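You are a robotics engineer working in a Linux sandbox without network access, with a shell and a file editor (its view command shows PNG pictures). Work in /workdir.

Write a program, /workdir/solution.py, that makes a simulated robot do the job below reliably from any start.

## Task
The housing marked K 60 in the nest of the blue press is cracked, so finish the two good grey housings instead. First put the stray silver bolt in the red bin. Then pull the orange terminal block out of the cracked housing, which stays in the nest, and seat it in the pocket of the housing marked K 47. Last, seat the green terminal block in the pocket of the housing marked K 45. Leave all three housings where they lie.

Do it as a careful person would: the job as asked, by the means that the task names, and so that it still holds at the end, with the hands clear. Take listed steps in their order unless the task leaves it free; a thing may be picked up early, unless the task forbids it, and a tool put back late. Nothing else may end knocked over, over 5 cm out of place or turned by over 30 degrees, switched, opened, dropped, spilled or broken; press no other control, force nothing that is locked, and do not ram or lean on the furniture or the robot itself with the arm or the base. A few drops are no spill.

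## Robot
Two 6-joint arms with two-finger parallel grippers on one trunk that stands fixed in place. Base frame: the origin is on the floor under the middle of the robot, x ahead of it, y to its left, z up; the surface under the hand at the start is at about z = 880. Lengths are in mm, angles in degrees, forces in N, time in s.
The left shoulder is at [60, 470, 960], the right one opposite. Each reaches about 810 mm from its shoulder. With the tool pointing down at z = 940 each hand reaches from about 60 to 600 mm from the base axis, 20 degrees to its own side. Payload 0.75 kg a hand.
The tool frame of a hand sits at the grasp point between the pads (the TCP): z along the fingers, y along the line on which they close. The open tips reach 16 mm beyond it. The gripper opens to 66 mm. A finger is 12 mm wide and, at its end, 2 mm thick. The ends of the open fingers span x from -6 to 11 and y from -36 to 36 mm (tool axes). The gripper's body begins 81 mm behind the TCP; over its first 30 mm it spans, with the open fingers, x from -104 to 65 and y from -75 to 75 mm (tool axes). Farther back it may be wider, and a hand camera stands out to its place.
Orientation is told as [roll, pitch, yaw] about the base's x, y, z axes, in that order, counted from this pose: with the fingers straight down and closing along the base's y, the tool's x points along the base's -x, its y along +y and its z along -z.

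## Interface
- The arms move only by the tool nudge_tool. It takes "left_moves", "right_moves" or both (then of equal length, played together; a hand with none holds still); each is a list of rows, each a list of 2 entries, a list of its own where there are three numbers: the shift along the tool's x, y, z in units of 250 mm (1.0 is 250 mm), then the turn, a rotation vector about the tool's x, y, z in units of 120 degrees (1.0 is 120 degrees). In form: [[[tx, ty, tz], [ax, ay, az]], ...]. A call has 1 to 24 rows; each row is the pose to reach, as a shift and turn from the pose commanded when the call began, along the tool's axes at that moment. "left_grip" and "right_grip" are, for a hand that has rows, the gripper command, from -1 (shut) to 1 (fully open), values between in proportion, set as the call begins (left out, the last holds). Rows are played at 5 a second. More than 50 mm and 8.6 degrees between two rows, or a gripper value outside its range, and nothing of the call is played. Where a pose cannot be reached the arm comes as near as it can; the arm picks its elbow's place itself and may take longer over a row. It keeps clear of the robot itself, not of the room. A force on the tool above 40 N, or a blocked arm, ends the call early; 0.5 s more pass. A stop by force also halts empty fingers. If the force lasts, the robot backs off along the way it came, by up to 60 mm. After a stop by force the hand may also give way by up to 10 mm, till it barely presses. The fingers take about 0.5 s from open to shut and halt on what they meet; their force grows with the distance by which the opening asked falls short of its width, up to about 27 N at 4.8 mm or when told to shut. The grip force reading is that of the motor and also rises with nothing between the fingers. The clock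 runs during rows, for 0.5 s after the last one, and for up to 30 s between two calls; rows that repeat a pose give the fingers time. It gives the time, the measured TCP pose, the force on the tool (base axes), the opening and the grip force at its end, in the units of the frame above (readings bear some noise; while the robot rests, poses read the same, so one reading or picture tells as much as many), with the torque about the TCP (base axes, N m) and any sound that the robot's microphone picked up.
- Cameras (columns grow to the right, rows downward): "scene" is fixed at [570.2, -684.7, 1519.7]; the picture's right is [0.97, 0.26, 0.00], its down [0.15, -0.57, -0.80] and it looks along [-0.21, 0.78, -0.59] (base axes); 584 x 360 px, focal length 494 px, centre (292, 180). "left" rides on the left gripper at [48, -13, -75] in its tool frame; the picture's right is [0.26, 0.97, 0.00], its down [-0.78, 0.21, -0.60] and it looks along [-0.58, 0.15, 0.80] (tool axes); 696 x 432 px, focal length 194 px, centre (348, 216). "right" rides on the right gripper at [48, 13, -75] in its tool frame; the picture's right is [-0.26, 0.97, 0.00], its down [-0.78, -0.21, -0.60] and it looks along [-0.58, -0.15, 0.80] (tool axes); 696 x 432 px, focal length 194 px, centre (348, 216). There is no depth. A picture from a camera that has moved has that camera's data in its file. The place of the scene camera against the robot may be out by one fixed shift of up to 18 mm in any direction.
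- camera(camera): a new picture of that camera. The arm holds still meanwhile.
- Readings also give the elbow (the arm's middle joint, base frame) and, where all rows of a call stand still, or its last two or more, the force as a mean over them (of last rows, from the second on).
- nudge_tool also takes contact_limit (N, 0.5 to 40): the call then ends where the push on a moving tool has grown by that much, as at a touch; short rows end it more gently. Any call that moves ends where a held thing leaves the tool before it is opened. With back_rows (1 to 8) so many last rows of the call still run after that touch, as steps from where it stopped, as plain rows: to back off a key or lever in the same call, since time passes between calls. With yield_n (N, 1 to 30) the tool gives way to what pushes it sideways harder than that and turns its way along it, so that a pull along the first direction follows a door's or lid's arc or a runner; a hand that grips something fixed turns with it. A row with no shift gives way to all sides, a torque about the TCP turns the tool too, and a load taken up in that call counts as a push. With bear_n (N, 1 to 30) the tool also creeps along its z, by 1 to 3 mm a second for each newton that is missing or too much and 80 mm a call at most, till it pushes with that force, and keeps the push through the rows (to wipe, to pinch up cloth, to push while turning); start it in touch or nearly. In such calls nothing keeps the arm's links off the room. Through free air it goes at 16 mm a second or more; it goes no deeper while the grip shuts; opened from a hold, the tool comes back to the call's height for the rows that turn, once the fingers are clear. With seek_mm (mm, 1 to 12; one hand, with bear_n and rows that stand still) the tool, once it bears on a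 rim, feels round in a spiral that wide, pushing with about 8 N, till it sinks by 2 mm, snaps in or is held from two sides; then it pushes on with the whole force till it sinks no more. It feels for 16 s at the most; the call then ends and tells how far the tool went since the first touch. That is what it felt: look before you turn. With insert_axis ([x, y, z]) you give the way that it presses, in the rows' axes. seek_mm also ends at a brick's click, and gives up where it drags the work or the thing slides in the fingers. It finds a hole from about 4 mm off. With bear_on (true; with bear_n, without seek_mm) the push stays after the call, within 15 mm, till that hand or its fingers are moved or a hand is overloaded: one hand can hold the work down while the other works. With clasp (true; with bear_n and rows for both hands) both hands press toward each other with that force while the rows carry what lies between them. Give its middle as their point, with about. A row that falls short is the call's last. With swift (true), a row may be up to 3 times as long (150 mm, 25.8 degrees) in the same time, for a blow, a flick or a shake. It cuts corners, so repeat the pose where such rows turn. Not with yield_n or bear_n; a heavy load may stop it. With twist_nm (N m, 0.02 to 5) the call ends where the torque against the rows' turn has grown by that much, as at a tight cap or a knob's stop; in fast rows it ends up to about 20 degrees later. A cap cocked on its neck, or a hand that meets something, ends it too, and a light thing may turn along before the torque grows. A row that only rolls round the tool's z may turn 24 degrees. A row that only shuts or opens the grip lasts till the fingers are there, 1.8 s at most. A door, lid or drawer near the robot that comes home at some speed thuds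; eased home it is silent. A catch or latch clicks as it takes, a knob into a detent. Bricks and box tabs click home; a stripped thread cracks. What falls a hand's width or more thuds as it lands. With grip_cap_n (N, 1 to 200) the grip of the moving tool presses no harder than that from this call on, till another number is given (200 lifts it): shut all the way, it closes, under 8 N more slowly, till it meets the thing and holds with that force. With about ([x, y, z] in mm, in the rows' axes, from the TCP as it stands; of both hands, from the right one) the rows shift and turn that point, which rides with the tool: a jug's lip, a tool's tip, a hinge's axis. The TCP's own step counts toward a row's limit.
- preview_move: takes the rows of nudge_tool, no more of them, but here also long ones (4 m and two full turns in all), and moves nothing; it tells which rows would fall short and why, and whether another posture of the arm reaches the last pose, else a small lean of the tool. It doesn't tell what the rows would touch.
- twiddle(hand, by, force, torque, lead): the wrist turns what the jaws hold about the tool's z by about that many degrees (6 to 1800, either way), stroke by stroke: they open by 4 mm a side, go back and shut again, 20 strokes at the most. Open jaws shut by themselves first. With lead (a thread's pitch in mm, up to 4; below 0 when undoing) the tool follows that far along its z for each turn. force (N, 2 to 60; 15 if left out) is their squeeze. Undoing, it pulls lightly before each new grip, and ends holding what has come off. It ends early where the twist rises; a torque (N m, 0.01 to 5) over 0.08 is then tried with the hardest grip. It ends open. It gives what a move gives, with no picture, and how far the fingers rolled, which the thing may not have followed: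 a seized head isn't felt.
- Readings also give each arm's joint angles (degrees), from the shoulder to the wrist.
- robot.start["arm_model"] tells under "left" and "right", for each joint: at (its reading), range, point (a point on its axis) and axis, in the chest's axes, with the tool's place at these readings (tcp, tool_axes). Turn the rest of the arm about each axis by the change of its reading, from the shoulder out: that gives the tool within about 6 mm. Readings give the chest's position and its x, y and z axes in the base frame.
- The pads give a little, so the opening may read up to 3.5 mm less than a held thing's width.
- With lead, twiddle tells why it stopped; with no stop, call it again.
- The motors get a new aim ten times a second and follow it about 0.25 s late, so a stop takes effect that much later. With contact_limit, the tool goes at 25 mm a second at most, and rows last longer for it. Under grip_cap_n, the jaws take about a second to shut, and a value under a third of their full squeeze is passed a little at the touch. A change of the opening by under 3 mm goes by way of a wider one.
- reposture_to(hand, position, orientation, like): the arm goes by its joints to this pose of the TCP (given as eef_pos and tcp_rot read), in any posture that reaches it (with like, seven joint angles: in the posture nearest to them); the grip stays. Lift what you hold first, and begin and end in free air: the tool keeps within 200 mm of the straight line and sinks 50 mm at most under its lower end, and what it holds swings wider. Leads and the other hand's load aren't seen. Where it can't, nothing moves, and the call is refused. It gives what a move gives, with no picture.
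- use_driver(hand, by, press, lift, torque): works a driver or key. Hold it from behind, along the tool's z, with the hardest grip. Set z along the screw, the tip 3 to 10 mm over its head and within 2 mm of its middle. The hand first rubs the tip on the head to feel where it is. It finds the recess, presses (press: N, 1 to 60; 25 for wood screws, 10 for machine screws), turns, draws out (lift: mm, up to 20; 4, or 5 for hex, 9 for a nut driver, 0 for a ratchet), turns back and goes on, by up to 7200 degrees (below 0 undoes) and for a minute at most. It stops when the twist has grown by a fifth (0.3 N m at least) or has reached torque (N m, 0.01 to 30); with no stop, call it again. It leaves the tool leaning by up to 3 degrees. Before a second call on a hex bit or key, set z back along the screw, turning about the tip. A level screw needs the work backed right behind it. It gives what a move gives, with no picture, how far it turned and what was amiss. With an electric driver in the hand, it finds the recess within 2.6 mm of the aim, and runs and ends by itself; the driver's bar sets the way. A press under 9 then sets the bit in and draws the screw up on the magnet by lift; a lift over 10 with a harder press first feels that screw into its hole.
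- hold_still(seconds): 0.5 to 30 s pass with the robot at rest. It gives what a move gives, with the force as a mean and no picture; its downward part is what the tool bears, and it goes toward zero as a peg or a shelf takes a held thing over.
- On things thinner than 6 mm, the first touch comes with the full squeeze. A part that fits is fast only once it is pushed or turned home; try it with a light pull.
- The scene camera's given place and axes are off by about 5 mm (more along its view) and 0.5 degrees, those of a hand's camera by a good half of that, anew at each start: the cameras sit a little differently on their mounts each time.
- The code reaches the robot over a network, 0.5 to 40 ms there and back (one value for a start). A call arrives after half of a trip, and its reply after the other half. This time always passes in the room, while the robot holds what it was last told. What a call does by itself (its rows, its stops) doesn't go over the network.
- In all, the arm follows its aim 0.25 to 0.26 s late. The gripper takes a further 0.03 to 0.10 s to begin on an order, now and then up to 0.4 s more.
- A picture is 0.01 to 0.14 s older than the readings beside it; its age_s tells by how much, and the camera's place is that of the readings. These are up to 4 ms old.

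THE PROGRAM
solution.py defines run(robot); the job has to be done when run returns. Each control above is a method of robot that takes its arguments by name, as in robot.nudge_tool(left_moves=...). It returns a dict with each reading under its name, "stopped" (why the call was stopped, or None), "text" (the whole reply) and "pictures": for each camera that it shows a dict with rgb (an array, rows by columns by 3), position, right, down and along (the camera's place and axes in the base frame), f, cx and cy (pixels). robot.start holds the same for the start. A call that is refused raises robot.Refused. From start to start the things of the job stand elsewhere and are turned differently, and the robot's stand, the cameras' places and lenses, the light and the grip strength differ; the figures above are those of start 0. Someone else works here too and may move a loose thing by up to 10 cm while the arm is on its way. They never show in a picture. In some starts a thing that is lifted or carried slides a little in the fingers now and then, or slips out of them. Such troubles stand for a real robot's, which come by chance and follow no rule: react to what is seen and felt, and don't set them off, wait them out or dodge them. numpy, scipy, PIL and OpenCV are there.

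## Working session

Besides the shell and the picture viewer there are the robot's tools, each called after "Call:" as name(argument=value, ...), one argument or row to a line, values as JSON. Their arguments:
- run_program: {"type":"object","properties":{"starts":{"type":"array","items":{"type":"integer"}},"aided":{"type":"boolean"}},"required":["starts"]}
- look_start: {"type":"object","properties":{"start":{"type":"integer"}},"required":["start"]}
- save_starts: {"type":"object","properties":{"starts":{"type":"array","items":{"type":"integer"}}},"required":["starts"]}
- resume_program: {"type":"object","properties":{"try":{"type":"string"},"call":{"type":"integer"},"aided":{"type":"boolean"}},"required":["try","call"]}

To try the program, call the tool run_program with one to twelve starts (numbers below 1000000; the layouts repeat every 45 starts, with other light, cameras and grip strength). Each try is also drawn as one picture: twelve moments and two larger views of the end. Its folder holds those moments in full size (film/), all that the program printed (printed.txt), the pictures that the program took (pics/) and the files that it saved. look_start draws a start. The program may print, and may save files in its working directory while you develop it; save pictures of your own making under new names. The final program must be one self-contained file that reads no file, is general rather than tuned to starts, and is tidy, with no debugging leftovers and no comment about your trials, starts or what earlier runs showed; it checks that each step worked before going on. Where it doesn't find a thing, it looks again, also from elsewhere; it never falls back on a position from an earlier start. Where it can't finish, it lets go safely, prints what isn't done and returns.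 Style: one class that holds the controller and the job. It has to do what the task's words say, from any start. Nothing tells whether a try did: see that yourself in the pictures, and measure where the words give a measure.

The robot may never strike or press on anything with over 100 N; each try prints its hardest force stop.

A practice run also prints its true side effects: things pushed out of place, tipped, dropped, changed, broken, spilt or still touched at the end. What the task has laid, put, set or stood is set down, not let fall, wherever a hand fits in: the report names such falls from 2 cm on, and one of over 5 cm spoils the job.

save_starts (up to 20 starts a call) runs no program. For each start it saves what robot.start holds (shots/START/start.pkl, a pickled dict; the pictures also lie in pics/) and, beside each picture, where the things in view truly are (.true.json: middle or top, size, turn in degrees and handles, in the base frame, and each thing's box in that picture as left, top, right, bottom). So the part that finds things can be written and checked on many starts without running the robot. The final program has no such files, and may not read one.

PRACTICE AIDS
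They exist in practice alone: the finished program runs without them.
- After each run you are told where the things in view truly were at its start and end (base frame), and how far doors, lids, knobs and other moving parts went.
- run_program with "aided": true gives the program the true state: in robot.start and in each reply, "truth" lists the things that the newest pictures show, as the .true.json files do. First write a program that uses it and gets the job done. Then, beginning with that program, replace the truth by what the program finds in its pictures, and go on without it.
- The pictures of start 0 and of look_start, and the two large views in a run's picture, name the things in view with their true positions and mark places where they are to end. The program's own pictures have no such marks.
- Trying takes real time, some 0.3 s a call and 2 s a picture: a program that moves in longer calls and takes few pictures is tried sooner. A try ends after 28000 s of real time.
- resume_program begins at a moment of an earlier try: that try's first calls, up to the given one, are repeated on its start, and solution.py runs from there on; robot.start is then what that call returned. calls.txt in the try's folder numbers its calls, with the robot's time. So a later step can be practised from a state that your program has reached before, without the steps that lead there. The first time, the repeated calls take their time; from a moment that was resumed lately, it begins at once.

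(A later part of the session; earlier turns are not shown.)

```bash
cd /workdir; cat dev/p1.py dev/p3.py
```

```text
"""Finish two switch housings: bolt into the bin, orange block into K 47, green block into K 45.

Poses are 4 x 4 matrices, lengths are in mm and angles in degrees. The arms' own readings are
only good to a centimetre, so every grasp and insertion is steered by the hand's camera, which
fits edge models of the parts to its pictures.
"""
from contextlib import suppress
from functools import lru_cache
from itertools import product
from types import SimpleNamespace

import cv2
import numpy as np
from scipy.optimize import minimize
from scipy.spatial.transform import Rotation

HANDS = ("left", "right")
BENCH = 880.0
UP = np.array([0.0, 0.0, 1.0])


# ---------------------------------------------------------------------------------- geometry

def spin(vector):
    """The rotation matrix for a rotation vector, or for each of a stack."""
    matrices = Rotation.from_rotvec(np.reshape(vector, (-1, 3)), degrees=True).as_matrix()
    return matrices.reshape(np.shape(vector) + (3,))


def turn_of(matrix):
    return Rotation.from_matrix(matrix).as_rotvec(degrees=True)


def pose(place=(0, 0, 0), axes=np.eye(3)):
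    """A pose, or a stack of poses where a stack of places or of axes is given."""
    result = np.zeros(np.broadcast_shapes(np.shape(place)[:-1], np.shape(axes)[:-2]) + (4, 4))
    result[..., :3, :3], result[..., :3, 3], result[..., 3, 3] = axes, place, 1
    return result


def level(x, y, z, yaw=0.0):
    return pose((x, y, z), spin((0, 0, yaw)))


def inverse(frame):
    return np.linalg.inv(frame)


def apply(frame, points):
    """Points moved by a pose, or by each of a stack of poses."""
    place = frame[:3, 3] if frame.ndim == 2 else frame[..., None, :3, 3]
    return np.asarray(points, float) @ np.swapaxes(frame[..., :3, :3], -1, -2) + place


def shifted(frame, by):
    return pose(by) @ frame


def raised(frame, by):
    return shifted(frame, by * UP)


def nudged(frame, twist):
    """The frame shifted by twist[:3] and turned about its own origin by twist[3:]."""
    return pose(frame[..., :3, 3] + twist[..., :3], spin(twist[..., 3:]) @ frame[..., :3, :3])


def twist_between(start, end):
    return np.r_[end[:3, 3] - start[:3, 3], turn_of(end[:3, :3] @ start[:3, :3].T)]


def gap_between(start, end):
    """Distance and angle between two poses."""
    twist = twist_between(start, end)
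    return np.linalg.norm(twist[:3]), np.linalg.norm(twist[3:])


def level_gap(start, end):
    return np.linalg.norm((end - start)[:2, 3])


def line_between(start, end, step, turn=8.0):
    """Poses from just after start up to end, at most step mm and turn degrees apart."""
    distance, angle = gap_between(start, end)
    count = max(1, int(np.ceil(max(distance / step, angle / turn))))
    return nudged(start, np.outer(np.arange(1, count + 1) / count, twist_between(start, end)))


def yaw_of(frame):
    return np.degrees(np.arctan2(frame[1, 0], frame[0, 0]))


def angle_between(a, b):
    return np.degrees(np.arctan2(np.linalg.norm(np.cross(a, b)), np.dot(a, b)))


def unit(vectors):
    vectors = np.asarray(vectors, float)
    return vectors / np.maximum(np.linalg.norm(vectors, axis=-1, keepdims=True), 1e-9)


def corners(low, high):
    return np.array(list(product(*zip(low, high))), float)


# ------------------------------------------------------------------------ shapes of the parts
#
# Housing: origin in the middle of the pocket's rim, x toward the label, y along the cable channel.
# Block: origin in its middle, z toward the screws; it fits when its axes are the housing's.
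# Bolt: origin in the middle of its thread, x along it.
# Bin: origin in the middle of its underside.
# Press, test fixture and bench: in the frame of the housing that lies in the press's nest.

RIM_HEIGHT, NEST_RIM_HEIGHT, POCKET_DEPTH, LABEL_HEIGHT = 20.0, 50.0, 12.0, 4.3
POCKET = [(-19.5, 14.5), (-19.5, -14.5), (19.5, -14.5), (19.5, 7.93), (12.93, 14.5)]
HOUSING_OUTLINE = [(-32, 51), (-32, -12), (-17, -27), (76, -27), (76, 51)]
HOUSING_HOLES = [(-25.85, 17.0), (-25.85, -3.0), (12.0, -20.8)]
HOUSING_BOXES = [((-32, -14, -20), (77, 52, 0)), ((-26, -21, -20), (77, 52, 0)), ((-19, -28, -20), (77, 52, 0)),
                 ((24, -24, 0), (74, 48, 4.3)), ((-16, 32, 0), (16, 42, 4))]
LETTER_K = [[(33.65, 5.9), (33.65, -5.4)], [(36.0, 0.1), (41.3, 5.9)], [(36.9, 0.5), (41.7, -5.4)]]
DIGITS = {"4": [[(54.45, 5.9), (54.45, -5.4)], [(48.3, -2.3), (56.7, -2.3)],
                [(49.0, -1.7), (54.0, 5.9)]],
          "5": [[(65, 5.1), (59.5, 5.1), (59.2, 0.5), (62, 1.5), (64.5, 0), (65, -2), (64, -4.2),
                 (61.7, -4.9), (59.3, -4), (58.6, -2.8)]],
          "7": [[(58.3, 5.1), (65, 5.1), (62.3, 0), (61, -5.4)]]}

BLOCK_HALF = np.array([18.5, 13.3, 12.9])
BLOCK_OUTLINE = [(-18.5, -13.25), (18.5, -13.25), (18.5, 7.05), (12.2, 13.35), (-18.5, 13.35)]
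BLOCK_CORNERS = np.array([(x, y, z) for x, y in BLOCK_OUTLINE for z in (-12.9, 12.9)])
TERMINALS = (-12, -4, 4, 12)
SEATED = level(0, 0, BLOCK_HALF[2] - POCKET_DEPTH)

BOLT_LENGTH = 58.0
BOLT_BOX = ((-30, -7, -7), (30, 7, 7))
BIN_HEIGHT, BIN_FLOOR = 80.0, 3.0
BIN_BOX = ((-95, -95, 0), (95, 95, 80))
BIN_SHADOW = ((-95, -95, -999), (95, 95, 999))
BIN_BOXES = [((-95, -95, 0), (-91, 95, 80)), ((91, -95, 0), (95, 95, 80)), ((-95, -95, 0), (95, -91, 80)),
             ((-95, 91, 0), (95, 95, 80)), ((-95, -95, 0), (95, 95, 3))]

PRESS_BLUE = [((-60, -56, -50), (108, 182, -28)), ((20, 2, 122), (78, 162, 198))]
PRESS_BOXES = PRESS_BLUE + [
    ((-45, -40, -28), (89, 64, -12)),      # nest
    ((35, 12, 50), (63, 40, 240)),         # ram
    ((27, 110, -28), (71, 154, 220)),      # column
    ((-8, 30, 150), (20, 72, 240)),        # lever's hub
    ((-10, -26, 240), (18, 42, 380)),      # lever
    ((205, -60, -50), (600, 160, -36)),    # test fixture's plate
    ((225, -42, -36), (600, 160, 150))]    # test fixture
BENCH_TOP = ((-363, -428, -999), (900, 400, 999))

NEST = "K 60"
HOUSINGS = ("K 47", "K 45")
SOLIDS = {"bin": BIN_BOXES, "bolt": [BOLT_BOX], "press": PRESS_BOXES, NEST: HOUSING_BOXES,
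          **dict.fromkeys(HOUSINGS, HOUSING_BOXES), **dict.fromkeys(("orange", "green"), [(-BLOCK_HALF, BLOCK_HALF)])}

# Kinds of edge samples: darker on the left, any contrast, gold on grey, gold on a colour, and the
# edges of a coloured solid, which are its outline where one of their faces shows, else creases.
DARK, ANY, GOLD, CONTACT, OUTLINE, CREASE = range(6)


def edge(start, end, count, kind, face=UP, other_face=(0, 0, 0)):
    """Samples along an edge, each with its direction, the normals of its faces and its kind."""
    start, end = np.array(start, float), np.array(end, float)
    return [np.r_[start + (end - start) * (i + 1) / (count + 1), unit(end - start), face,
                  other_face, kind] for i in range(count)]


def edge_line(points, z, spacing, kind):
    return [sample for a, b in zip(points, points[1:]) for sample in
            edge((*a, z), (*b, z), max(1, int(np.linalg.norm(np.subtract(a, b)) / spacing)), kind)]


def edge_ring(x, y, z, radius):
    return [np.r_[x + radius * np.cos(a), y + radius * np.sin(a), z, -np.sin(a), np.cos(a), 0, UP,
                  0, 0, 0, DARK] for a in np.linspace(0, 2 * np.pi, 10, endpoint=False)]


def edge_prism(outline, bottom, tops, spacing):
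    """The outline edges of an upright prism whose corners reach the given heights."""
    outline = np.array(outline, float)
    sides = np.roll(outline, -1, axis=0) - outline
    faces = np.c_[unit(sides)[:, ::-1] * (1, -1), np.zeros(len(sides))]
    samples = []
    for i, (a, b) in enumerate(zip(outline, outline + sides)):
        count = int(np.linalg.norm(b - a) / spacing)
        samples += edge((*a, tops[i]), (*b, tops[(i + 1) % len(tops)]), count, OUTLINE, UP, faces[i])
        samples += edge((*a, bottom), (*b, bottom), count, OUTLINE, faces[i], -UP)
        samples += edge((*a, bottom), (*a, tops[i]), int((tops[i] - bottom) / spacing), OUTLINE,
                        faces[i - 1], faces[i])
    return samples


def housing_edges(cracked):
    samples = edge_line([(-4.5, 14.5)] + POCKET + [(4.5, 14.5)], 0, 2, DARK)
    for near, far in ((14.5, 31), (44, 51)):
        samples += edge_line([(4.5, near), (4.5, far)], 0, 2, DARK)
        samples += edge_line([(-4.5, far), (-4.5, near)], 0, 2, DARK)
    samples += edge_line([(4.5, 32.3), (-4.5, 32.3)], 1.9, 2.5, DARK)
    samples += edge_line([(-4.5, 41.9), (4.5, 41.9)], 1.9, 2.5, DARK)
    for x, y in HOUSING_HOLES:
        samples += edge_ring(x, y, 0, 3.4)
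    for x in TERMINALS:
        strip = [(x - 1.2, -9.75), (x + 1.2, -9.75), (x + 1.2, 9.75), (x - 1.2, 9.75)]
        samples += edge_line(strip + strip[:1], -11.45, 3.8, GOLD)
    for line in ([(-32, 47), (-32, -12), (-17, -27), (70, -27)], [(70, 51), (6, 51)],
                 [(-6, 51), (-28, 51)]):
        samples += edge_line(line, 0, 3.5, ANY)
    label = [(29.1, -17.95), (29.1, 7.95), (69.05, 7.95), (69.05, -17.95)]
    samples += edge_line(label + label[:1], LABEL_HEIGHT, 3, DARK)
    for a, b in map(np.array, LETTER_K + ([] if cracked else DIGITS["4"][:2])):
        side = unit(b - a)[::-1] * (0.95, -0.95)
        samples += edge_line([a + side, b + side], LABEL_HEIGHT, 2.5, DARK)
        samples += edge_line([b - side, a - side], LABEL_HEIGHT, 2.5, DARK)
    return np.array(samples)


def block_edges():
    top = BLOCK_HALF[2]
    samples = [s for s in edge_prism(BLOCK_OUTLINE, -top, [top] * 5, 2.5)
               if s[1] > -5.7 or s[2] < top - 2.5]
    samples += edge((-18.5, -13, top - 3), (18.5, -13, top - 3), 6, OUTLINE, UP, (0, -1, 0))
    for x in TERMINALS:
        samples += edge_ring(x, 3.27, top, 3.08)
        samples += edge_line([(x + 3, -5.67), (x - 3, -5.67)], top, 2, DARK)
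        wire_hole = [(x - 2.4, 8.3), (x - 2.4, 2.6), (x + 2.4, 2.6), (x + 2.4, 8.3)]
        for (xa, za), (xb, zb) in zip(wire_hole, wire_hole[1:]):
            samples += edge((xa, -13.1, za), (xb, -13.1, zb), 2, DARK, (0, -1, -0.3))
        contact = [(x - 2.25, -10.5, -top), (x + 2.25, -10.5, -top), (x + 2.25, 10.5, -top), (x - 2.25, 10.5, -top)]
        for a, b, count in zip(contact, contact[1:] + contact[:1], (1, 5, 1, 5)):
            samples += edge(a, b, count, CONTACT, -UP)
    return np.array(samples)


def finger_edges(opening):
    samples = []
    for side in (1, -1):
        for a, b, count in (((-18.2, 4.17, -34), (-1.58, 0, 15.85), 16),
                            ((-1.58, 0, 15.85), (8.0, 0, 15.85), 4),
                            ((8.0, 1.41, 15.85), (16.7, 16.92, -24), 16)):
            ends = (np.array([a, b]) + (0, opening / 2, 0)) * (1, side, 1)
            samples += edge(*ends[::-side], count, DARK, (1, 0, 0))
    return np.array(samples)


def nest_edges():
    """The edges of the housing in the nest that its block cannot hide, with those of its sides."""
    samples = [s for s in housing_edges(cracked=True) if abs(s[0]) > 21 or s[1] < -16]
    for start, end in (((25, -23, 4), (72, -23, 4)), ((25, -23, 0), (72, -23, 0)),
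                       ((-17, -27, -11.5), (68, -27, -11.5))):
        samples += edge(start, end, 12, ANY, (0, -1, 0))
    return np.array(samples)


HOUSING_EDGES, NEST_EDGES, BLOCK_EDGES = housing_edges(cracked=False), nest_edges(), block_edges()
SEATED_EDGES = BLOCK_EDGES[BLOCK_EDGES[:, 2] > 1] + np.eye(13)[2] * SEATED[2, 3]
BIN_EDGES = np.array(edge_prism([(-91, -95), (91, -95), (95, -91), (95, 91), (91, 95), (-91, 95),
                                 (-95, 91), (-95, -91)], 0, [BIN_HEIGHT] * 8, 5))

# A finger's cross sections: z, the span in x, and the span in y beyond half the opening.
FINGER = np.array([(16, -2, 8, 0, 2), (-24, -15, 20, 3, 17), (-45, -21, 27, 4, 23),
                   (-58, -22, 34, 4, 25), (-72, -20, 24, 2, 25)], float)




# -------------------------------------------------------------------------------------- arms

UPPER_ARM, FOREARM, HAND_LENGTH = 305.85, 300.0, 199.7
FINGERS_DOWN = np.diag([-1.0, 1.0, -1.0])
FINGERTIP = np.array([3.0, 0.0, 16.0])
FULL_OPENING = 66.0
# Joints: waist, shoulder (from upright), elbow, forearm roll, wrist bend, wrist roll.
JOINTS_LOW = np.array([-110, -60, 17, -150, 18, -168])
JOINTS_HIGH = np.array([110, 79, 150, 150, 118, 168])
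# With a straighter elbow, the arm reads its own friction as a large force and may stop for it.
STRETCHED, EASY_REACH = 36.0, 576.0
# How far friction keeps each joint from its aim after it has turned up or down, and what the
# arm's weight adds to that at the shoulder for each mm of reach.
JOINT_PLAY = np.array([[-0.2, -0.68, -0.45, -0.15, -0.2, -0.12], [0.2, 0.68, 0.5, 0.15, 0.3, 0.12]])
SHOULDER_SAG = np.array([0.0025, 0.0045])
# How far the joints may truly be from their readings.
OFFSET_SPREAD = np.array([1.0, 1.2, 1.8, 2.5, 2.5, 2.5])


def about(axis, angles):
    return spin(np.multiply.outer(angles, np.eye(3)["xyz".index(axis)]))


def arm_links(shoulder, joints):
    """The elbow, the wrist and the tool's pose; joints may be a whole stack of postures."""
    waist, lean, bend, roll, flex, twist = np.moveaxis(np.asarray(joints, float), -1, 0)
    forearm = about("z", waist) @ about("y", lean + bend)
    axes = forearm @ about("z", roll) @ about("y", flex) @ about("z", twist)
    elbow = shoulder + UPPER_ARM * (about("z", waist) @ about("y", lean))[..., 2]
    wrist = elbow + FOREARM * forearm[..., 2]
    return elbow, wrist, pose(wrist + HAND_LENGTH * axes[..., 2], axes)


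def arm_joints(shoulder, tool):
    """The joints for a pose or a stack of poses, with the elbow up and the wrist bent forward."""
    x, y, z = np.moveaxis(tool[..., :3, 3] - HAND_LENGTH * tool[..., :3, 2] - shoulder, -1, 0)
    stretch = (x * x + y * y + z * z - UPPER_ARM ** 2 - FOREARM ** 2) / (2 * UPPER_ARM * FOREARM)
    bend = np.arccos(np.clip(stretch, -1, 1))
    lean = np.arctan2(np.hypot(x, y), z) - np.arctan2(FOREARM * np.sin(bend), UPPER_ARM + FOREARM * np.cos(bend))
    waist, lean, bend = np.degrees([np.arctan2(y, x), lean, bend])
    hand = about("y", -lean - bend) @ about("z", -waist) @ tool[..., :3, :3]
    wrist = np.degrees([np.arctan2(hand[..., 1, 2], hand[..., 0, 2]), np.arccos(np.clip(hand[..., 2, 2], -1, 1)),
                        np.arctan2(hand[..., 2, 1], -hand[..., 2, 0])])
    return np.stack([waist, lean, bend, *wrist], axis=-1)


def joint_lag(joints, play, way):
    """How far joints rest from their aims; way is 1 for those that turned up last, -1 for down."""
    lean, bend = np.radians([joints[..., 1:2], joints[..., 2:3]])
    reach = (UPPER_ARM * np.sin(lean) + FOREARM * np.sin(lean + bend)) * np.eye(6)[1]
    rising, falling = (friction + sag * reach for friction, sag in zip(play, SHOULDER_SAG))
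    return (rising + falling) / 2 + way * (rising - falling) / 2


def joint_room(joints):
    return np.minimum(joints - JOINTS_LOW, JOINTS_HIGH - joints).min(axis=-1)


def stretch_costs(joints):
    return (np.maximum(STRETCHED - joints[..., 2], 0) / 9) ** 2


def swing_between(shoulder, start, end):
    """Poses between two others, as the joints turn evenly and the height changes evenly."""
    count = 2 + int(np.abs(np.diff(arm_joints(shoulder, np.array([start, end])), axis=0) * (3, 3, 2, 1.2, 1.2, 1.2)).max() / 8)
    tools = arm_links(shoulder, np.linspace(arm_joints(shoulder, start), arm_joints(shoulder, end), count))[2]
    tools[:, 2, 3] = np.linspace(start[2, 3], end[2, 3], count)
    return tools[1:-1]


def lattice(low, high, spacing):
    """Points on the edges of a box."""
    ticks = [np.linspace(a, b, 1 + int(np.ceil((b - a) / spacing))) for a, b in zip(low, high)]
    points = np.array(list(product(*ticks)))
    return points[np.sum((points == low) | (points == high), axis=1) >= 2]


def hand_points(hand, opening):
    """Points on the fingers, the gripper's body, the cameras and the line of sight, in the tool's frame."""
    sections = [[np.interp(z, FINGER[::-1, 0], column[::-1]) for column in FINGER.T] for z in range(16, -73, -8)]
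    finger = np.array([(x, opening / 2 + y, z) for z, x0, x1, y0, y1 in sections
                       for x, y in ((x0, y0), (x0, y1), ((x0 + x1) / 2, y1), (x1, y1), (x1, y0))])
    side = 1 if hand == "right" else -1
    return np.vstack([finger, finger * (1, -1, 1), lattice((-22, -75, -112), (22, 75, -81), 16),
                      lattice((45, 5, -94), (65, 25, -74), 10) * (1, side, 1),
                      lattice((-108, -23, -140), (-60, 23, -92), 24),
                      lattice((-30, -30, -215), (30, 30, -125), 30),
                      np.linspace((16, 4 * side, -25), (48, 13 * side, -75), 7)])


def box_distance(points, low, high):
    """How far points are from a box; negative inside it."""
    beyond = np.maximum(np.float32(low) - points, points - np.float32(high))
    x, y, z = np.moveaxis(beyond, -1, 0)
    deepest = np.maximum(np.maximum(x, y), z)
    return np.where(deepest < 0, deepest, np.sqrt(sum(np.maximum(k, 0) ** 2 for k in (x, y, z))))


def distance_from(points, frame, boxes):
    local = np.float32(apply(inverse(frame), points))
    return np.min([box_distance(local, *box) for box in boxes], axis=0)


# ------------------------------------------------------------------------------------ grasps

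SET_DOWN_TILTS = np.arange(-45, 56, 5)


def combinations(*choices):
    return np.array(list(product(*choices)), float).T


def pointing(tip, heading, tilt, lean=0.0):
    """The tool with its fingertips at a place. Tilt swings them toward the heading, the camera under them."""
    return pose(tip, about("z", heading) @ about("x", lean) @ FINGERS_DOWN @ about("y", -tilt)) @ pose(-FINGERTIP)


def block_grasps(block, skews, depth):
    """Grips on a block from above, in its own frame. Skewed ones turn it as the fingers close."""
    top = upper_side(block)
    half = np.abs(top) @ BLOCK_HALF
    side, skew, tilt = combinations((0, 90, 180, 270), skews, np.arange(-55, 76, 5))
    tip = np.outer(half[2] - depth + 5 * np.abs(np.sin(np.radians(tilt))), UP)
    width = 2 * np.where(side % 180, half[0], half[1])
    return SimpleNamespace(poses=pose(axes=top.T) @ pointing(tip, side + skew, tilt),
                           openings=width + 14 + np.abs(skew) / 3, costs=(tilt / 50) ** 2 + np.abs(skew) / 8)


def bolt_grasps(bolt):
    """Grips across the bolt's thread, in its own frame."""
    turns = range(0, 360, 45 if bolt[2, 0] > 0.95 else 180)
    along, turn, tilt, lean, opening = combinations(range(-15, 16, 5), turns, range(-45, 46, 15),
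                                                    (0, 12, -12, 24, -24), (20, 28))
    axis = apply(bolt, np.outer(along, (1, 0, 0)))
    lowest = BENCH + 2 + np.abs(np.sin(np.radians([lean, tilt])) * [opening / 2, 5 + 0 * opening]).sum(axis=0)
    tip = np.c_[axis[:, :2], np.maximum(axis[:, 2] - 8, lowest)]
    shallow = np.maximum(tip[:, 2] - axis[:, 2] + 6, 0)
    return SimpleNamespace(poses=inverse(bolt) @ pointing(tip, yaw_of(bolt) + turn, tilt, lean), openings=opening,
                           costs=((along + 8 * bolt[2, 0]) / 14) ** 2 + (tilt / 40) ** 2 + (lean / 20) ** 2 + (28 - opening) / 10
                           + shallow ** 2 / 2)


def bin_grasps(_):
    """Pinches on the bin's walls, in its own frame."""
    wall, along, flip, tilt = combinations((0, 90, 180, 270), range(-50, 51, 25), (0, 180), range(-45, 46, 15))
    tip = np.outer(along, (1, 0, 0)) + (0, 93, BIN_HEIGHT - 20)
    return SimpleNamespace(poses=pose(axes=about("z", wall)) @ pointing(tip, flip, tilt),
                           openings=np.full(len(wall), 40.0), costs=(along / 50) ** 2 + (tilt / 30) ** 2)


def set_down_costs(holds):
    """For blocks held so in the tool, how badly each of SET_DOWN_TILTS stands them upright."""
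    upward = pointing((0, 0, 0), 0, SET_DOWN_TILTS)[:, 2, :3] @ holds[..., :3, :3]
    lean = np.degrees(np.arccos(np.clip(np.abs(upward).max(axis=-1), 0, 1)))
    quarter_turns = np.round(1 - upward[..., 2])
    return np.where(lean < 24, lean / 10 + (SET_DOWN_TILTS / 55) ** 4 + 10 * quarter_turns, np.inf)


def lowered_onto(tools, load, height):
    """Tool poses, each moved up or down till the lowest point of its load is at a height."""
    return shifted(tools, np.outer(height - apply(tools, load)[..., 2].min(axis=1), UP))
```

```bash
cd /workdir; sed -n 1,430p dev/p4.py
```

```text
# --------------------------------------------------------------------------------------- job

class Job:
    """The controller and the job. A RuntimeError is a setback: the step is then taken up again."""

    HOVER = 95.0
    PATIENCE = 500.0

    def __init__(self, robot):
        self.robot, self.state = robot, robot.start
        chest = np.array(robot.start["chest position"])
        self.shoulder = {hand: chest + robot.start["arm_model"][hand]["point"][1] for hand in HANDS}
        self.play = {hand: JOINT_PLAY for hand in HANDS}
        self.aim, self.aim_known = {}, {}
        for hand in HANDS:
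            self.guess_aim(hand)
        self.offsets = {hand: np.zeros(6) for hand in HANDS}
        self.doubt = {hand: np.diag(OFFSET_SPREAD ** 2) for hand in HANDS}
        self.mount = {hand: self.find_mount(hand) for hand in HANDS}
        self.hand = None
        self.things = {}
        self.held = None
        self.bin_trail = [np.zeros(3)]

    # ------------------------------------------------------------------------------- moving

    def reading(self, hand):
        axes = Rotation.from_euler("xyz", self.state[hand + "_tcp_rot"], degrees=True).as_matrix()
        return pose(self.state[hand + "_eef_pos"], axes @ FINGERS_DOWN)

    def joints(self, hand):
        return arm_joints(self.shoulder[hand], self.reading(hand))

    def tool(self):
        """The working hand's pose: its reading, corrected by what its camera has shown."""
        return arm_links(self.shoulder[self.hand], self.joints(self.hand) + self.offsets[self.hand])[2]

    def opening(self):
        return self.state[self.hand + "_opening"]

    def guess_aim(self, hand):
        """The robot does not tell the pose it was last told; the next free move puts this guess right."""
        joints = self.joints(hand)
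        self.aim[hand] = arm_links(self.shoulder[hand], joints - joint_lag(joints, self.play[hand], 0))[2]
        self.aim_known[hand] = False

    def send(self, aims, retries=3, **options):
        """Plays poses. It goes on after a stop only where a stretched arm has misread its friction."""
        hand, rows = self.hand, []
        for aim in aims:
            rows += list(line_between(rows[-1] if rows else self.aim[hand], aim, 30 if self.held else 48, 8.4))
        while rows:
            steps = inverse(self.aim[hand]) @ rows[:24]
            moves = [[(step[:3, 3] / 250).tolist(), (turn_of(step[:3, :3]) / 120).tolist()] for step in steps]
            self.state = self.robot.nudge_tool(**{hand + "_moves": moves}, **options)
            stopped, push = self.state["stopped"], self.state[hand + "_contact_force"]
            self.aim[hand] = self.aim[hand] @ steps[-1]
            if stopped:
                self.state = self.robot.hold_still(seconds=1.0)
                self.guess_aim(hand)
            self.check_hold()
            if not stopped:
                rows = rows[24:]
            elif retries and self.joints(hand)[2] < STRETCHED and push[2] < 15:
                retries -= 1
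                rows = rows[np.argmin([sum(gap_between(self.aim[hand], row)) for row in rows[:24]]):]
            else:
                raise RuntimeError(stopped)

    def check_hold(self):
        if self.held and self.opening() < 0.4 * self.held.width - 2:
            name, self.held = self.held.name, None
            self.things[name] = level(*self.tool()[:2, 3], BENCH + 10)
            raise RuntimeError(f"{name}: slipped out of the fingers")

    def grip(self, opening, rows=2):
        self.send([self.aim[self.hand]] * rows, **{self.hand + "_grip": min(1, 2 * opening / FULL_OPENING - 1)})

    def follow(self, path, free=True):
        """Plays a path of poses, leading each joint by its play, which it learns from free moves."""
        hand, shoulder = self.hand, self.shoulder[self.hand]
        joints = np.vstack([self.joints(hand), arm_joints(shoulder, np.array(path)) - self.offsets[hand]])
        way = np.clip(np.diff(joints, axis=0) * len(path) / 0.1, -1, 1)
        lag = joint_lag(joints, self.play[hand], np.vstack([way[0], way]))
        aims = arm_links(shoulder, joints - lag)[2]
        self.send([*aims, aims[-1]])
        miss = self.joints(hand) - joints[-1]
        if free and self.aim_known[hand]:
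            lesson = np.clip(miss, -0.8, 0.8) * (0.2 + np.outer((0.1, -0.1), way[-1]))
            self.play[hand] = np.clip(self.play[hand] + lesson, JOINT_PLAY - 1.8, JOINT_PLAY + 1.8)
        elif free:
            self.aim[hand] = arm_links(shoulder, joints[-1] - lag[-1] + miss)[2]
            self.aim_known[hand] = True

    def move(self, goal, step=15):
        self.follow(line_between(self.tool(), goal, step))

    def press(self, goal):
        """A slow move that may end in contact."""
        self.follow(line_between(self.tool(), goal, 4), free=False)

    def sink(self, depth):
        """Lowers the hand, or leans on what it touches, by the shoulder alone, so that it keeps its aim."""
        hand, shoulder = self.hand, self.shoulder[self.hand]
        aim = arm_joints(shoulder, self.aim[hand])
        aim[1] = max(aim[1], self.joints(hand)[1] - self.play[hand][0, 1])
        turn = np.degrees(depth / np.linalg.norm(self.tool()[:2, 3] - shoulder[:2])) * np.eye(6)[1]
        self.send(arm_links(shoulder, np.linspace(aim, aim + turn, 4))[2])

    def above(self, hand, tools, height):
        """Poses on the way out from tool poses: straight up at first, then also back."""
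        shift = height * UP - 0.8 * max(0, height - 25) * tools[..., :3, 2] * (1, 1, 0)
        wrist = tools[..., :3, 3] - HAND_LENGTH * tools[..., :3, 2] - self.shoulder[hand]
        before, after = (np.linalg.norm(span, axis=-1, keepdims=True) for span in (wrist + 20 * UP, wrist + shift))
        overreach = np.maximum(after - np.maximum(before, EASY_REACH), 0)
        return shifted(tools, shift - 1.2 * overreach * unit((wrist + shift) * (1, 1, 0)))

    def rise(self, height):
        self.follow([self.above(self.hand, self.tool(), h) for h in np.linspace(0, height, 2 + int(height / 15))[1:]])

    def travel(self, goal):
        """Goes to a pose in free air by the lowest way that keeps clear of everything."""
        hand, shoulder, start = self.hand, self.shoulder[self.hand], self.tool()
        points = self.body(hand, self.opening())
        ways = []
        for cruise in BENCH + np.arange(35 if self.held else 105, 230, 20):
            lifts = [max(0, cruise - apply(end, points)[:, 2].min()) for end in (start, goal)]
            up, down = ([self.above(hand, end, h) for h in np.linspace(0, lift, 1 + int(np.ceil(lift / 20)))]
                        for end, lift in zip((start, goal), lifts))
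            across = swing_between(shoulder, up[-1], down[-1])
            way = np.array([*up, *across, *down[::-1]])
            gaps = self.clearance(apply(way, points)).min(axis=1)
            leaving, arriving = (np.abs(apply(way, points) - apply(way[end], points)).max(axis=(1, 2)) for end in (0, -1))
            wanted = np.minimum(30, np.minimum(gaps[0] + leaving / 5, gaps[-1] + arriving / 5) - 4)
            ways.append((np.max(wanted - gaps), gaps.min(), way))
            if ways[-1][0] <= 0:
                break
        shortfall, gap, way = min(ways, key=lambda option: option[0])
        if shortfall > 5 and gap < 8:
            raise RuntimeError("no free way")
        self.follow(way[1:])

    def park(self):
        if self.hand:
            if self.tool()[2, 3] < BENCH + 80:
                self.rise(40)
            self.travel(pointing(self.shoulder[self.hand] + (250, 0, 150), 0, 0))
            self.hand = None

    def work_with(self, hand):
        if hand != self.hand:
            self.park()
            self.hand = hand

    # ----------------------------------------------------------------------------- planning

    def body(self, hand, opening):
        points = hand_points(hand, opening)
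        return np.vstack([points, self.load()]) if self.held else points

    def load(self):
        return apply(self.held.pose, lattice(*SOLIDS[self.held.name][-1], 14))

    def clearance(self, points, skip=(), things=None):
        """How far points are from the bench and from the things on it."""
        gaps = np.full(points.shape[:-1], 999.0) if "bench" in skip else points[..., 2] - BENCH
        for name, frame in (things or self.things).items():
            if name not in skip:
                gaps = np.minimum(gaps, distance_from(points, frame, SOLIDS[name]))
        return gaps

    def inland(self, places):
        """How far places are from the bench's edge."""
        return -distance_from(places, self.things["press"], [BENCH_TOP])

    def strain(self, hand, tools, openings, skip=(), things=None):
        """What speaks against each tool pose and the way out from it: joint limits and lack of room."""
        stages = np.array([self.above(hand, tools, height) for height in (0, 20, 55, self.HOVER)])
        joints = arm_joints(self.shoulder[hand], stages)
        spare = joint_room(joints).min(axis=0)
        possible = (spare > 0) & (np.ptp(joints, axis=0).max(axis=1) < 90)
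        costs = np.where(possible, 3 * np.maximum(1 - spare / 12, 0) ** 2 + stretch_costs(joints[1]), np.inf)
        openings = np.broadcast_to(openings, costs.shape)
        for opening in np.unique(openings[possible]):
            chosen = possible & (openings == opening)
            points = hand_points(hand, opening)
            behind_tips = FINGERTIP[2] - points[:, 2]
            places = apply(stages[:, chosen], points)
            gaps = np.minimum(self.clearance(places, (*skip, "bench"), things),
                              np.where(behind_tips > 20, places[..., 2] - BENCH, 99))
            room = (gaps / np.minimum(2 + behind_tips / 10, 13)).min(axis=(0, 2))
            costs[chosen] += np.where(room > 0.1, 4 * np.maximum(1.5 - room, 0) ** 2, np.inf)
        return costs

    def ranked_grasps(self, name, grasps, sequel, skip):
        """Hands and grips for a thing, cheapest first; sequel gives the costs of what follows the grip."""
        options = []
        for hand in HANDS:
            tools = self.things[name] @ grasps.poses
            costs = grasps.costs + self.strain(hand, tools, grasps.openings, skip)
            possible = np.isfinite(costs)
            if possible.any():
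                costs[possible] += sequel(hand, grasps.poses[possible])
            if hand == self.hand:
                costs -= 0.7 * np.exp(-np.abs(tools - self.tool())[:, :3, :3].max(axis=(1, 2)))
            options += [SimpleNamespace(hand=hand, pose=grasps.poses[i], opening=grasps.openings[i], cost=costs[i])
                        for i in np.argsort(costs)[:25]]
        return sorted(options, key=lambda option: option.cost)

    def viewpoints(self, place, count, spread):
        """The nearer hand, and poses from which its camera sees a place from different sides."""
        hand = min(HANDS, key=lambda hand: np.linalg.norm(place - self.shoulder[hand]) - 40 * (hand == self.hand))
        heading, tilt = combinations(range(0, 360, 15), (0, 15, 30, 45, -15, -30, -45))
        tools = self.above(hand, pointing(place, heading, tilt), max(60, BENCH + 115 - place[2]))
        joints = arm_joints(self.shoulder[hand], tools)
        gaps = self.clearance(apply(tools, hand_points(hand, FULL_OPENING))).min(axis=1)
        eyes = (tools @ self.mount[hand])[:, :3, 3]
        hidden = self.clearance(np.linspace(eyes, place, 40)[:-8], ["bench"]).min(axis=0) < 4
        costs = np.where((joint_room(joints) > 0) & (gaps > 22),
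                         np.abs(tilt) / 20 + np.abs(joints[:, 5]) / 120 + 2 * stretch_costs(joints) + 10 * hidden, np.inf)
        chosen = []
        while len(chosen) < count and np.isfinite(costs.min()):
            chosen.append(costs.argmin())
            costs[np.linalg.norm(eyes - eyes[chosen[-1]], axis=1) < spread] = np.inf
        return hand, tools[chosen]

    # ------------------------------------------------------------------------------- seeing

    def find_mount(self, hand):
        """Where the camera truly sits on the hand, from the fingers' outline in its picture."""
        picture = self.robot.start["pictures"][hand]
        view = make_view(picture, inverse(self.reading(hand)) @ camera_pose(picture))
        view.rgb = np.minimum(view.rgb, 120)
        edges = finger_edges(self.state[hand + "_opening"])
        fits = [fit_edges(view, level(x, y, 0), edges, (12, 8, 5, 3, 2, 2), (3, 3, 3, 0.3, 0.3, 0.3),
                          expected=np.eye(4)) for x, y in ((0, 0), (3, 3), (3, -3), (-3, 3), (-3, -3))]
        return inverse(max(fits, key=lambda fit: fit.marks).pose) @ view.camera

    def look(self):
        picture = self.robot.camera(camera=self.hand)["pictures"][self.hand]
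        view = make_view(picture, self.tool() @ self.mount[self.hand])
        view.blind = silhouette(view, finger_solids(self.tool(), self.opening()), 3)
        return view

    def look_at_scene(self):
        picture = self.robot.camera(camera="scene")["pictures"]["scene"]
        return make_view(picture, camera_pose(picture))

    def look_around(self, place, count, spread=60):
        """Views of a place from up to count sides, each taken only when it is asked for."""
        hand, tools = self.viewpoints(place, count, spread)
        for tool in tools:
            self.work_with(hand)
            self.travel(tool)
            if self.opening() < 45:
                self.grip(FULL_OPENING)
            yield self.look()

    def search_places(self, near):
        places = [np.array([x, y, BENCH + 15]) for x in (330, 520) for y in (-330, -160, 0, 160, 330)]
        return sorted(places, key=lambda place: np.linalg.norm(place - near))

    def level_on(self, view, frame, height, noise, top=np.eye(3)):
        """Learns the joints' offsets from a thing that lies flat at a known height; corrects it and the view."""
        hand, before = self.hand, self.tool()
        trials = self.joints(hand) + self.offsets[hand] + np.eye(7, 6, -1)
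        frames = arm_links(self.shoulder[hand], trials)[2] @ inverse(before) @ frame
        miss, *others = np.c_[frames[:, 2, 3] - height, np.degrees(frames[:, :2, :3] @ top[2])]
        effect, doubt = np.transpose(others - miss), self.doubt[hand] + np.diag((OFFSET_SPREAD / 25) ** 2)
        gain = doubt @ effect.T @ inverse(effect @ doubt @ effect.T + np.diag((0.5, 0.16, 0.16)) * noise ** 2)
        self.offsets[hand], self.doubt[hand] = self.offsets[hand] - gain @ miss, doubt - gain @ effect @ doubt
        change = self.tool() @ inverse(before)
        view.camera = change @ view.camera
        return change @ frame

    def spot_housing(self, view, near, reach):
        """The pose of a loose housing within reach mm of where it was, or None."""
        grey, flat = hiding(view, view.blind | coloured(view)), level(*near[:2, 3], BENCH + RIM_HEIGHT, yaw_of(near))
        fit = fit_edges(grey, near, HOUSING_EDGES, (5, 3, 2, 2), (3, 3, 1.2, 0.3, 0.3, 1), expected=flat)
        if (fit.share < 0.65 or fit.marks < 12) and reach:
            guesses = [near] + housing_guesses(view, near[:2, 3] - reach, near[:2, 3] + reach, 3)
            fits = [fit_housing(grey, guess) for guess in guesses]
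            fit = max(fits, key=lambda fit: min(fit.marks, 60) - gap_between(near, fit.pose)[0] / 10)
        in_place = fit.count > 30 and gap_between(near, fit.pose)[0] < 2.5
        if fit.share > 0.55 and (fit.marks > 12 or in_place):
            return self.level_on(view, fit.pose, BENCH + RIM_HEIGHT, max(1, 120 / fit.count) ** 2)
        return None

    def see_housing(self, view, name, reach=15):
        frame = self.spot_housing(view, self.things[name], reach)
        if frame is None or read_label(view, frame) not in (name, None):
            return False
        self.things[name] = frame
        return True

    def see_bin(self, view):
        """Updates the bin's pose where enough of it shows."""
        fit = fit_bin(view, self.things["bin"], (10, 10, 0.5, 0.3, 0.3, 3))
        red = np.mean(colour_mask(view, "red") & ~view.blind)
        if not fit.sure and red > 0.04 and (frame := find_bin(view)) is not None:
            fit = fit_bin(view, frame, (10, 10, 0.5, 0.3, 0.3, 3))
        if fit.sure:
            self.things["bin"] = level(*fit.pose[:2, 3], BENCH, yaw_of(fit.pose))
        return fit.sure

    def see_nest(self, view):
        """Updates the press and the cracked housing with the orange block in it."""
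        edges, tint, frame = np.vstack([NEST_EDGES, SEATED_EDGES]), COLOURS["orange"][3], self.things[NEST]
        if view.camera[2, 3] - frame[2, 3] > 55:
            fit = fit_housing(view, frame, edges, tint)
            for blob in colour_blobs(view, "orange", frame[2, 3] + 8)[:3]:
                if fit.share < 0.55 and np.linalg.norm(blob.place - frame[:3, 3]) < 70:
                    fit = fit_housing(view, level(*blob.place[:2], frame[2, 3], yaw_of(frame)), edges, tint)
        else:
            fit = fit_edges(view, slide_onto_edges(view, [frame], edges, 4, tint), edges, (4, 3, 2, 2),
                            (1.5, 1.5, 1.5, 0.1, 0.1, 0.1), tint, frame)
        if fit.share < 0.45 or fit.count < 25:
            return False
        frame = self.level_on(view, fit.pose, BENCH + NEST_RIM_HEIGHT, max(1, 120 / fit.count))
        self.things.update({"press": frame, NEST: frame, "orange": frame @ SEATED})
        return True

    def see_block(self, view, colour, afresh=False):
        """Updates a loose block's pose; afresh, it may lie anywhere in the view and on any side."""
        near = self.things[colour]
        self.see_near_housing(view, near[:3, 3], 110)
        fit = fit_block(view, colour, near, (4, 4, 4, 1.5, 1.5, 3))
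        if afresh or not fit.sure:
            blobs = [blob for blob in colour_blobs(view, colour, BENCH + 14) if on_bench(blob.place)
                     and 15 < blob.width < 75 and np.linalg.norm(blob.place - near[:3, 3]) < 200]
            if not blobs:
                return False
            fit = find_block(view, colour, blobs[0])
            if not fit.sure or fit.marks < 6:
                self.things[colour] = fit.pose if fit.sure else level(*blobs[0].place)
                return False
        top = upper_side(fit.pose)
        flat = angle_between(fit.pose[:3, :3] @ top[2], UP) < 8
        if flat and self.clearance(np.r_[fit.pose[:2, 3], BENCH + 2], (colour, "bench")) > 8:
            fit.pose = self.level_on(view, fit.pose, BENCH + np.abs(top[2]) @ BLOCK_HALF, 3.7, top)
        self.things[colour] = fit.pose
        return True

    def see_held_block(self, view):
        """Measures how the block sits in the fingers, and hides it in the view."""
        colour, expected = self.held.name, self.tool() @ self.held.pose
        solid = apply(expected, BLOCK_CORNERS)
        rims = [self.things[name][2, 3] for name in (NEST, *HOUSINGS) if level_gap(self.things[name], expected) < 8]
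        proud = np.maximum(solid, (-np.inf, -np.inf, max(rims, default=0) + 1.5))
        bare = hiding(view, grown(silhouette(view, [solid]) & ~silhouette(view, [proud]), 3))
        fit = fit_block(bare, colour, expected, (3, 3, 3, 4, 4, 4))
        fit = fit_block(bare, colour, fit.pose, (3, 3, 3, 4, 4, 4))
        near = silhouette(view, [apply(expected, 1.6 * BLOCK_CORNERS)])
        if fit.score < 1.7 and (blobs := colour_blobs(hiding(view, ~near), colour, expected[2, 3])):
            turns = combinations(range(-24, 25, 8), range(-60, 61, 8), range(-24, 25, 8)).T @ self.tool()[:3, :3].T
            other = match_block(bare, colour, blobs[0].mask, nudged(expected, np.c_[0 * turns, turns]), [8] * 6, 40)
            fit = other if other.marks > 6 and other.score > fit.score + 0.1 else fit
        seen = fit.share > 0.45 and fit.cover > 0.8 and fit.marks > 4
        if seen:
            slid = np.any(np.greater(gap_between(expected, fit.pose), (2, 3)))
            frame = fit.pose if slid else nudged(expected, twist_between(expected, fit.pose) / 2)
            self.held.pose = inverse(self.tool()) @ frame
        view.blind |= silhouette(view, [apply(self.tool() @ self.held.pose, BLOCK_CORNERS)], 3)
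        return seen

    def see_bolt(self, view):
        """Checks that the bolt still lies where it did, and corrects its place."""
        lie = bolt_lie(self.things["bolt"])
        self.see_near_housing(view, lie[:3])
        lie, shine = (find_standing_bolt([view], lie[:3], 12) if lie[4] > 80 else
                      refine_bolt([view], lie, np.array([2, 2, 0.2, 1, 1])))
        if shine > 0.3:
            self.things["bolt"] = bolt_pose(lie)
        return shine > 0.3

    def see_near_housing(self, view, place, radius=200):
        name = min(HOUSINGS, key=lambda name: np.linalg.norm(self.things[name][:3, 3] - place))
        near = np.linalg.norm(self.things[name][:3, 3] - place) < radius
        return name if near and self.see_housing(view, name, 120) else None

    # ------------------------------------------------------------------------------ finding

    def note_layout(self, view):
        """Notes the press, the bin and the green block where they are still unknown."""
        if "press" not in self.things and (frame := find_press(view)) is not None:
            self.things.update({"press": frame, NEST: frame, "orange": frame @ SEATED})
        if "bin" not in self.things and (frame := find_bin(view)) is not None:
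            self.things["bin"] = frame
        if "green" not in self.things and (place := block_place(view, "green")) is not None:
            self.things["green"] = level(*place)

    def name_housing(self, guess):
        """Reads the label of a housing that was seen from afar; gives how far off that sight was."""
        for view in self.look_around(apply(guess, (25, 0, 0)), 3):
            frame = self.spot_housing(view, guess, 120)
            if frame is not None and (name := read_label(view, frame)):
                self.things[name] = frame
                return frame[:3, 3] - guess[:3, 3]
        return None

    def survey(self):
        wanted = {"press", "bin", "green", *HOUSINGS}
        first = self.look_at_scene()
        self.note_layout(first)
        for hand in HANDS:
            self.work_with(hand)
        self.park()
        second = self.look_at_scene()
        self.note_layout(second)
        guesses = []
        for new in find_housings(first) + find_housings(second):
            if all(gap_between(new, old)[0] > 60 for old in guesses + [self.things.get(NEST, pose())]):
                guesses.append(new)
        misses = [self.name_housing(guess) for guess in sorted(guesses, key=lambda guess: -guess[1, 3])]
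        misses = [miss for miss in misses if miss is not None and np.linalg.norm(miss) < 45]
        for name in self.things.keys() - set(HOUSINGS) if misses else ():
            self.things[name] = shifted(self.things[name], np.mean(misses, axis=0))
        for place in self.search_places(self.shoulder["right"]):
            if wanted <= self.things.keys():
                return True
            for view in self.look_around(place + 70 * UP, 2):
                self.note_layout(view)
                for guess in find_housings(view):
                    if all(gap_between(guess, frame)[0] > 40 for frame in self.things.values()):
                        self.name_housing(guess)
        raise RuntimeError("not found: " + ", ".join(sorted(wanted - self.things.keys())))

    def inspect_block(self, colour, place, leads=2):
```

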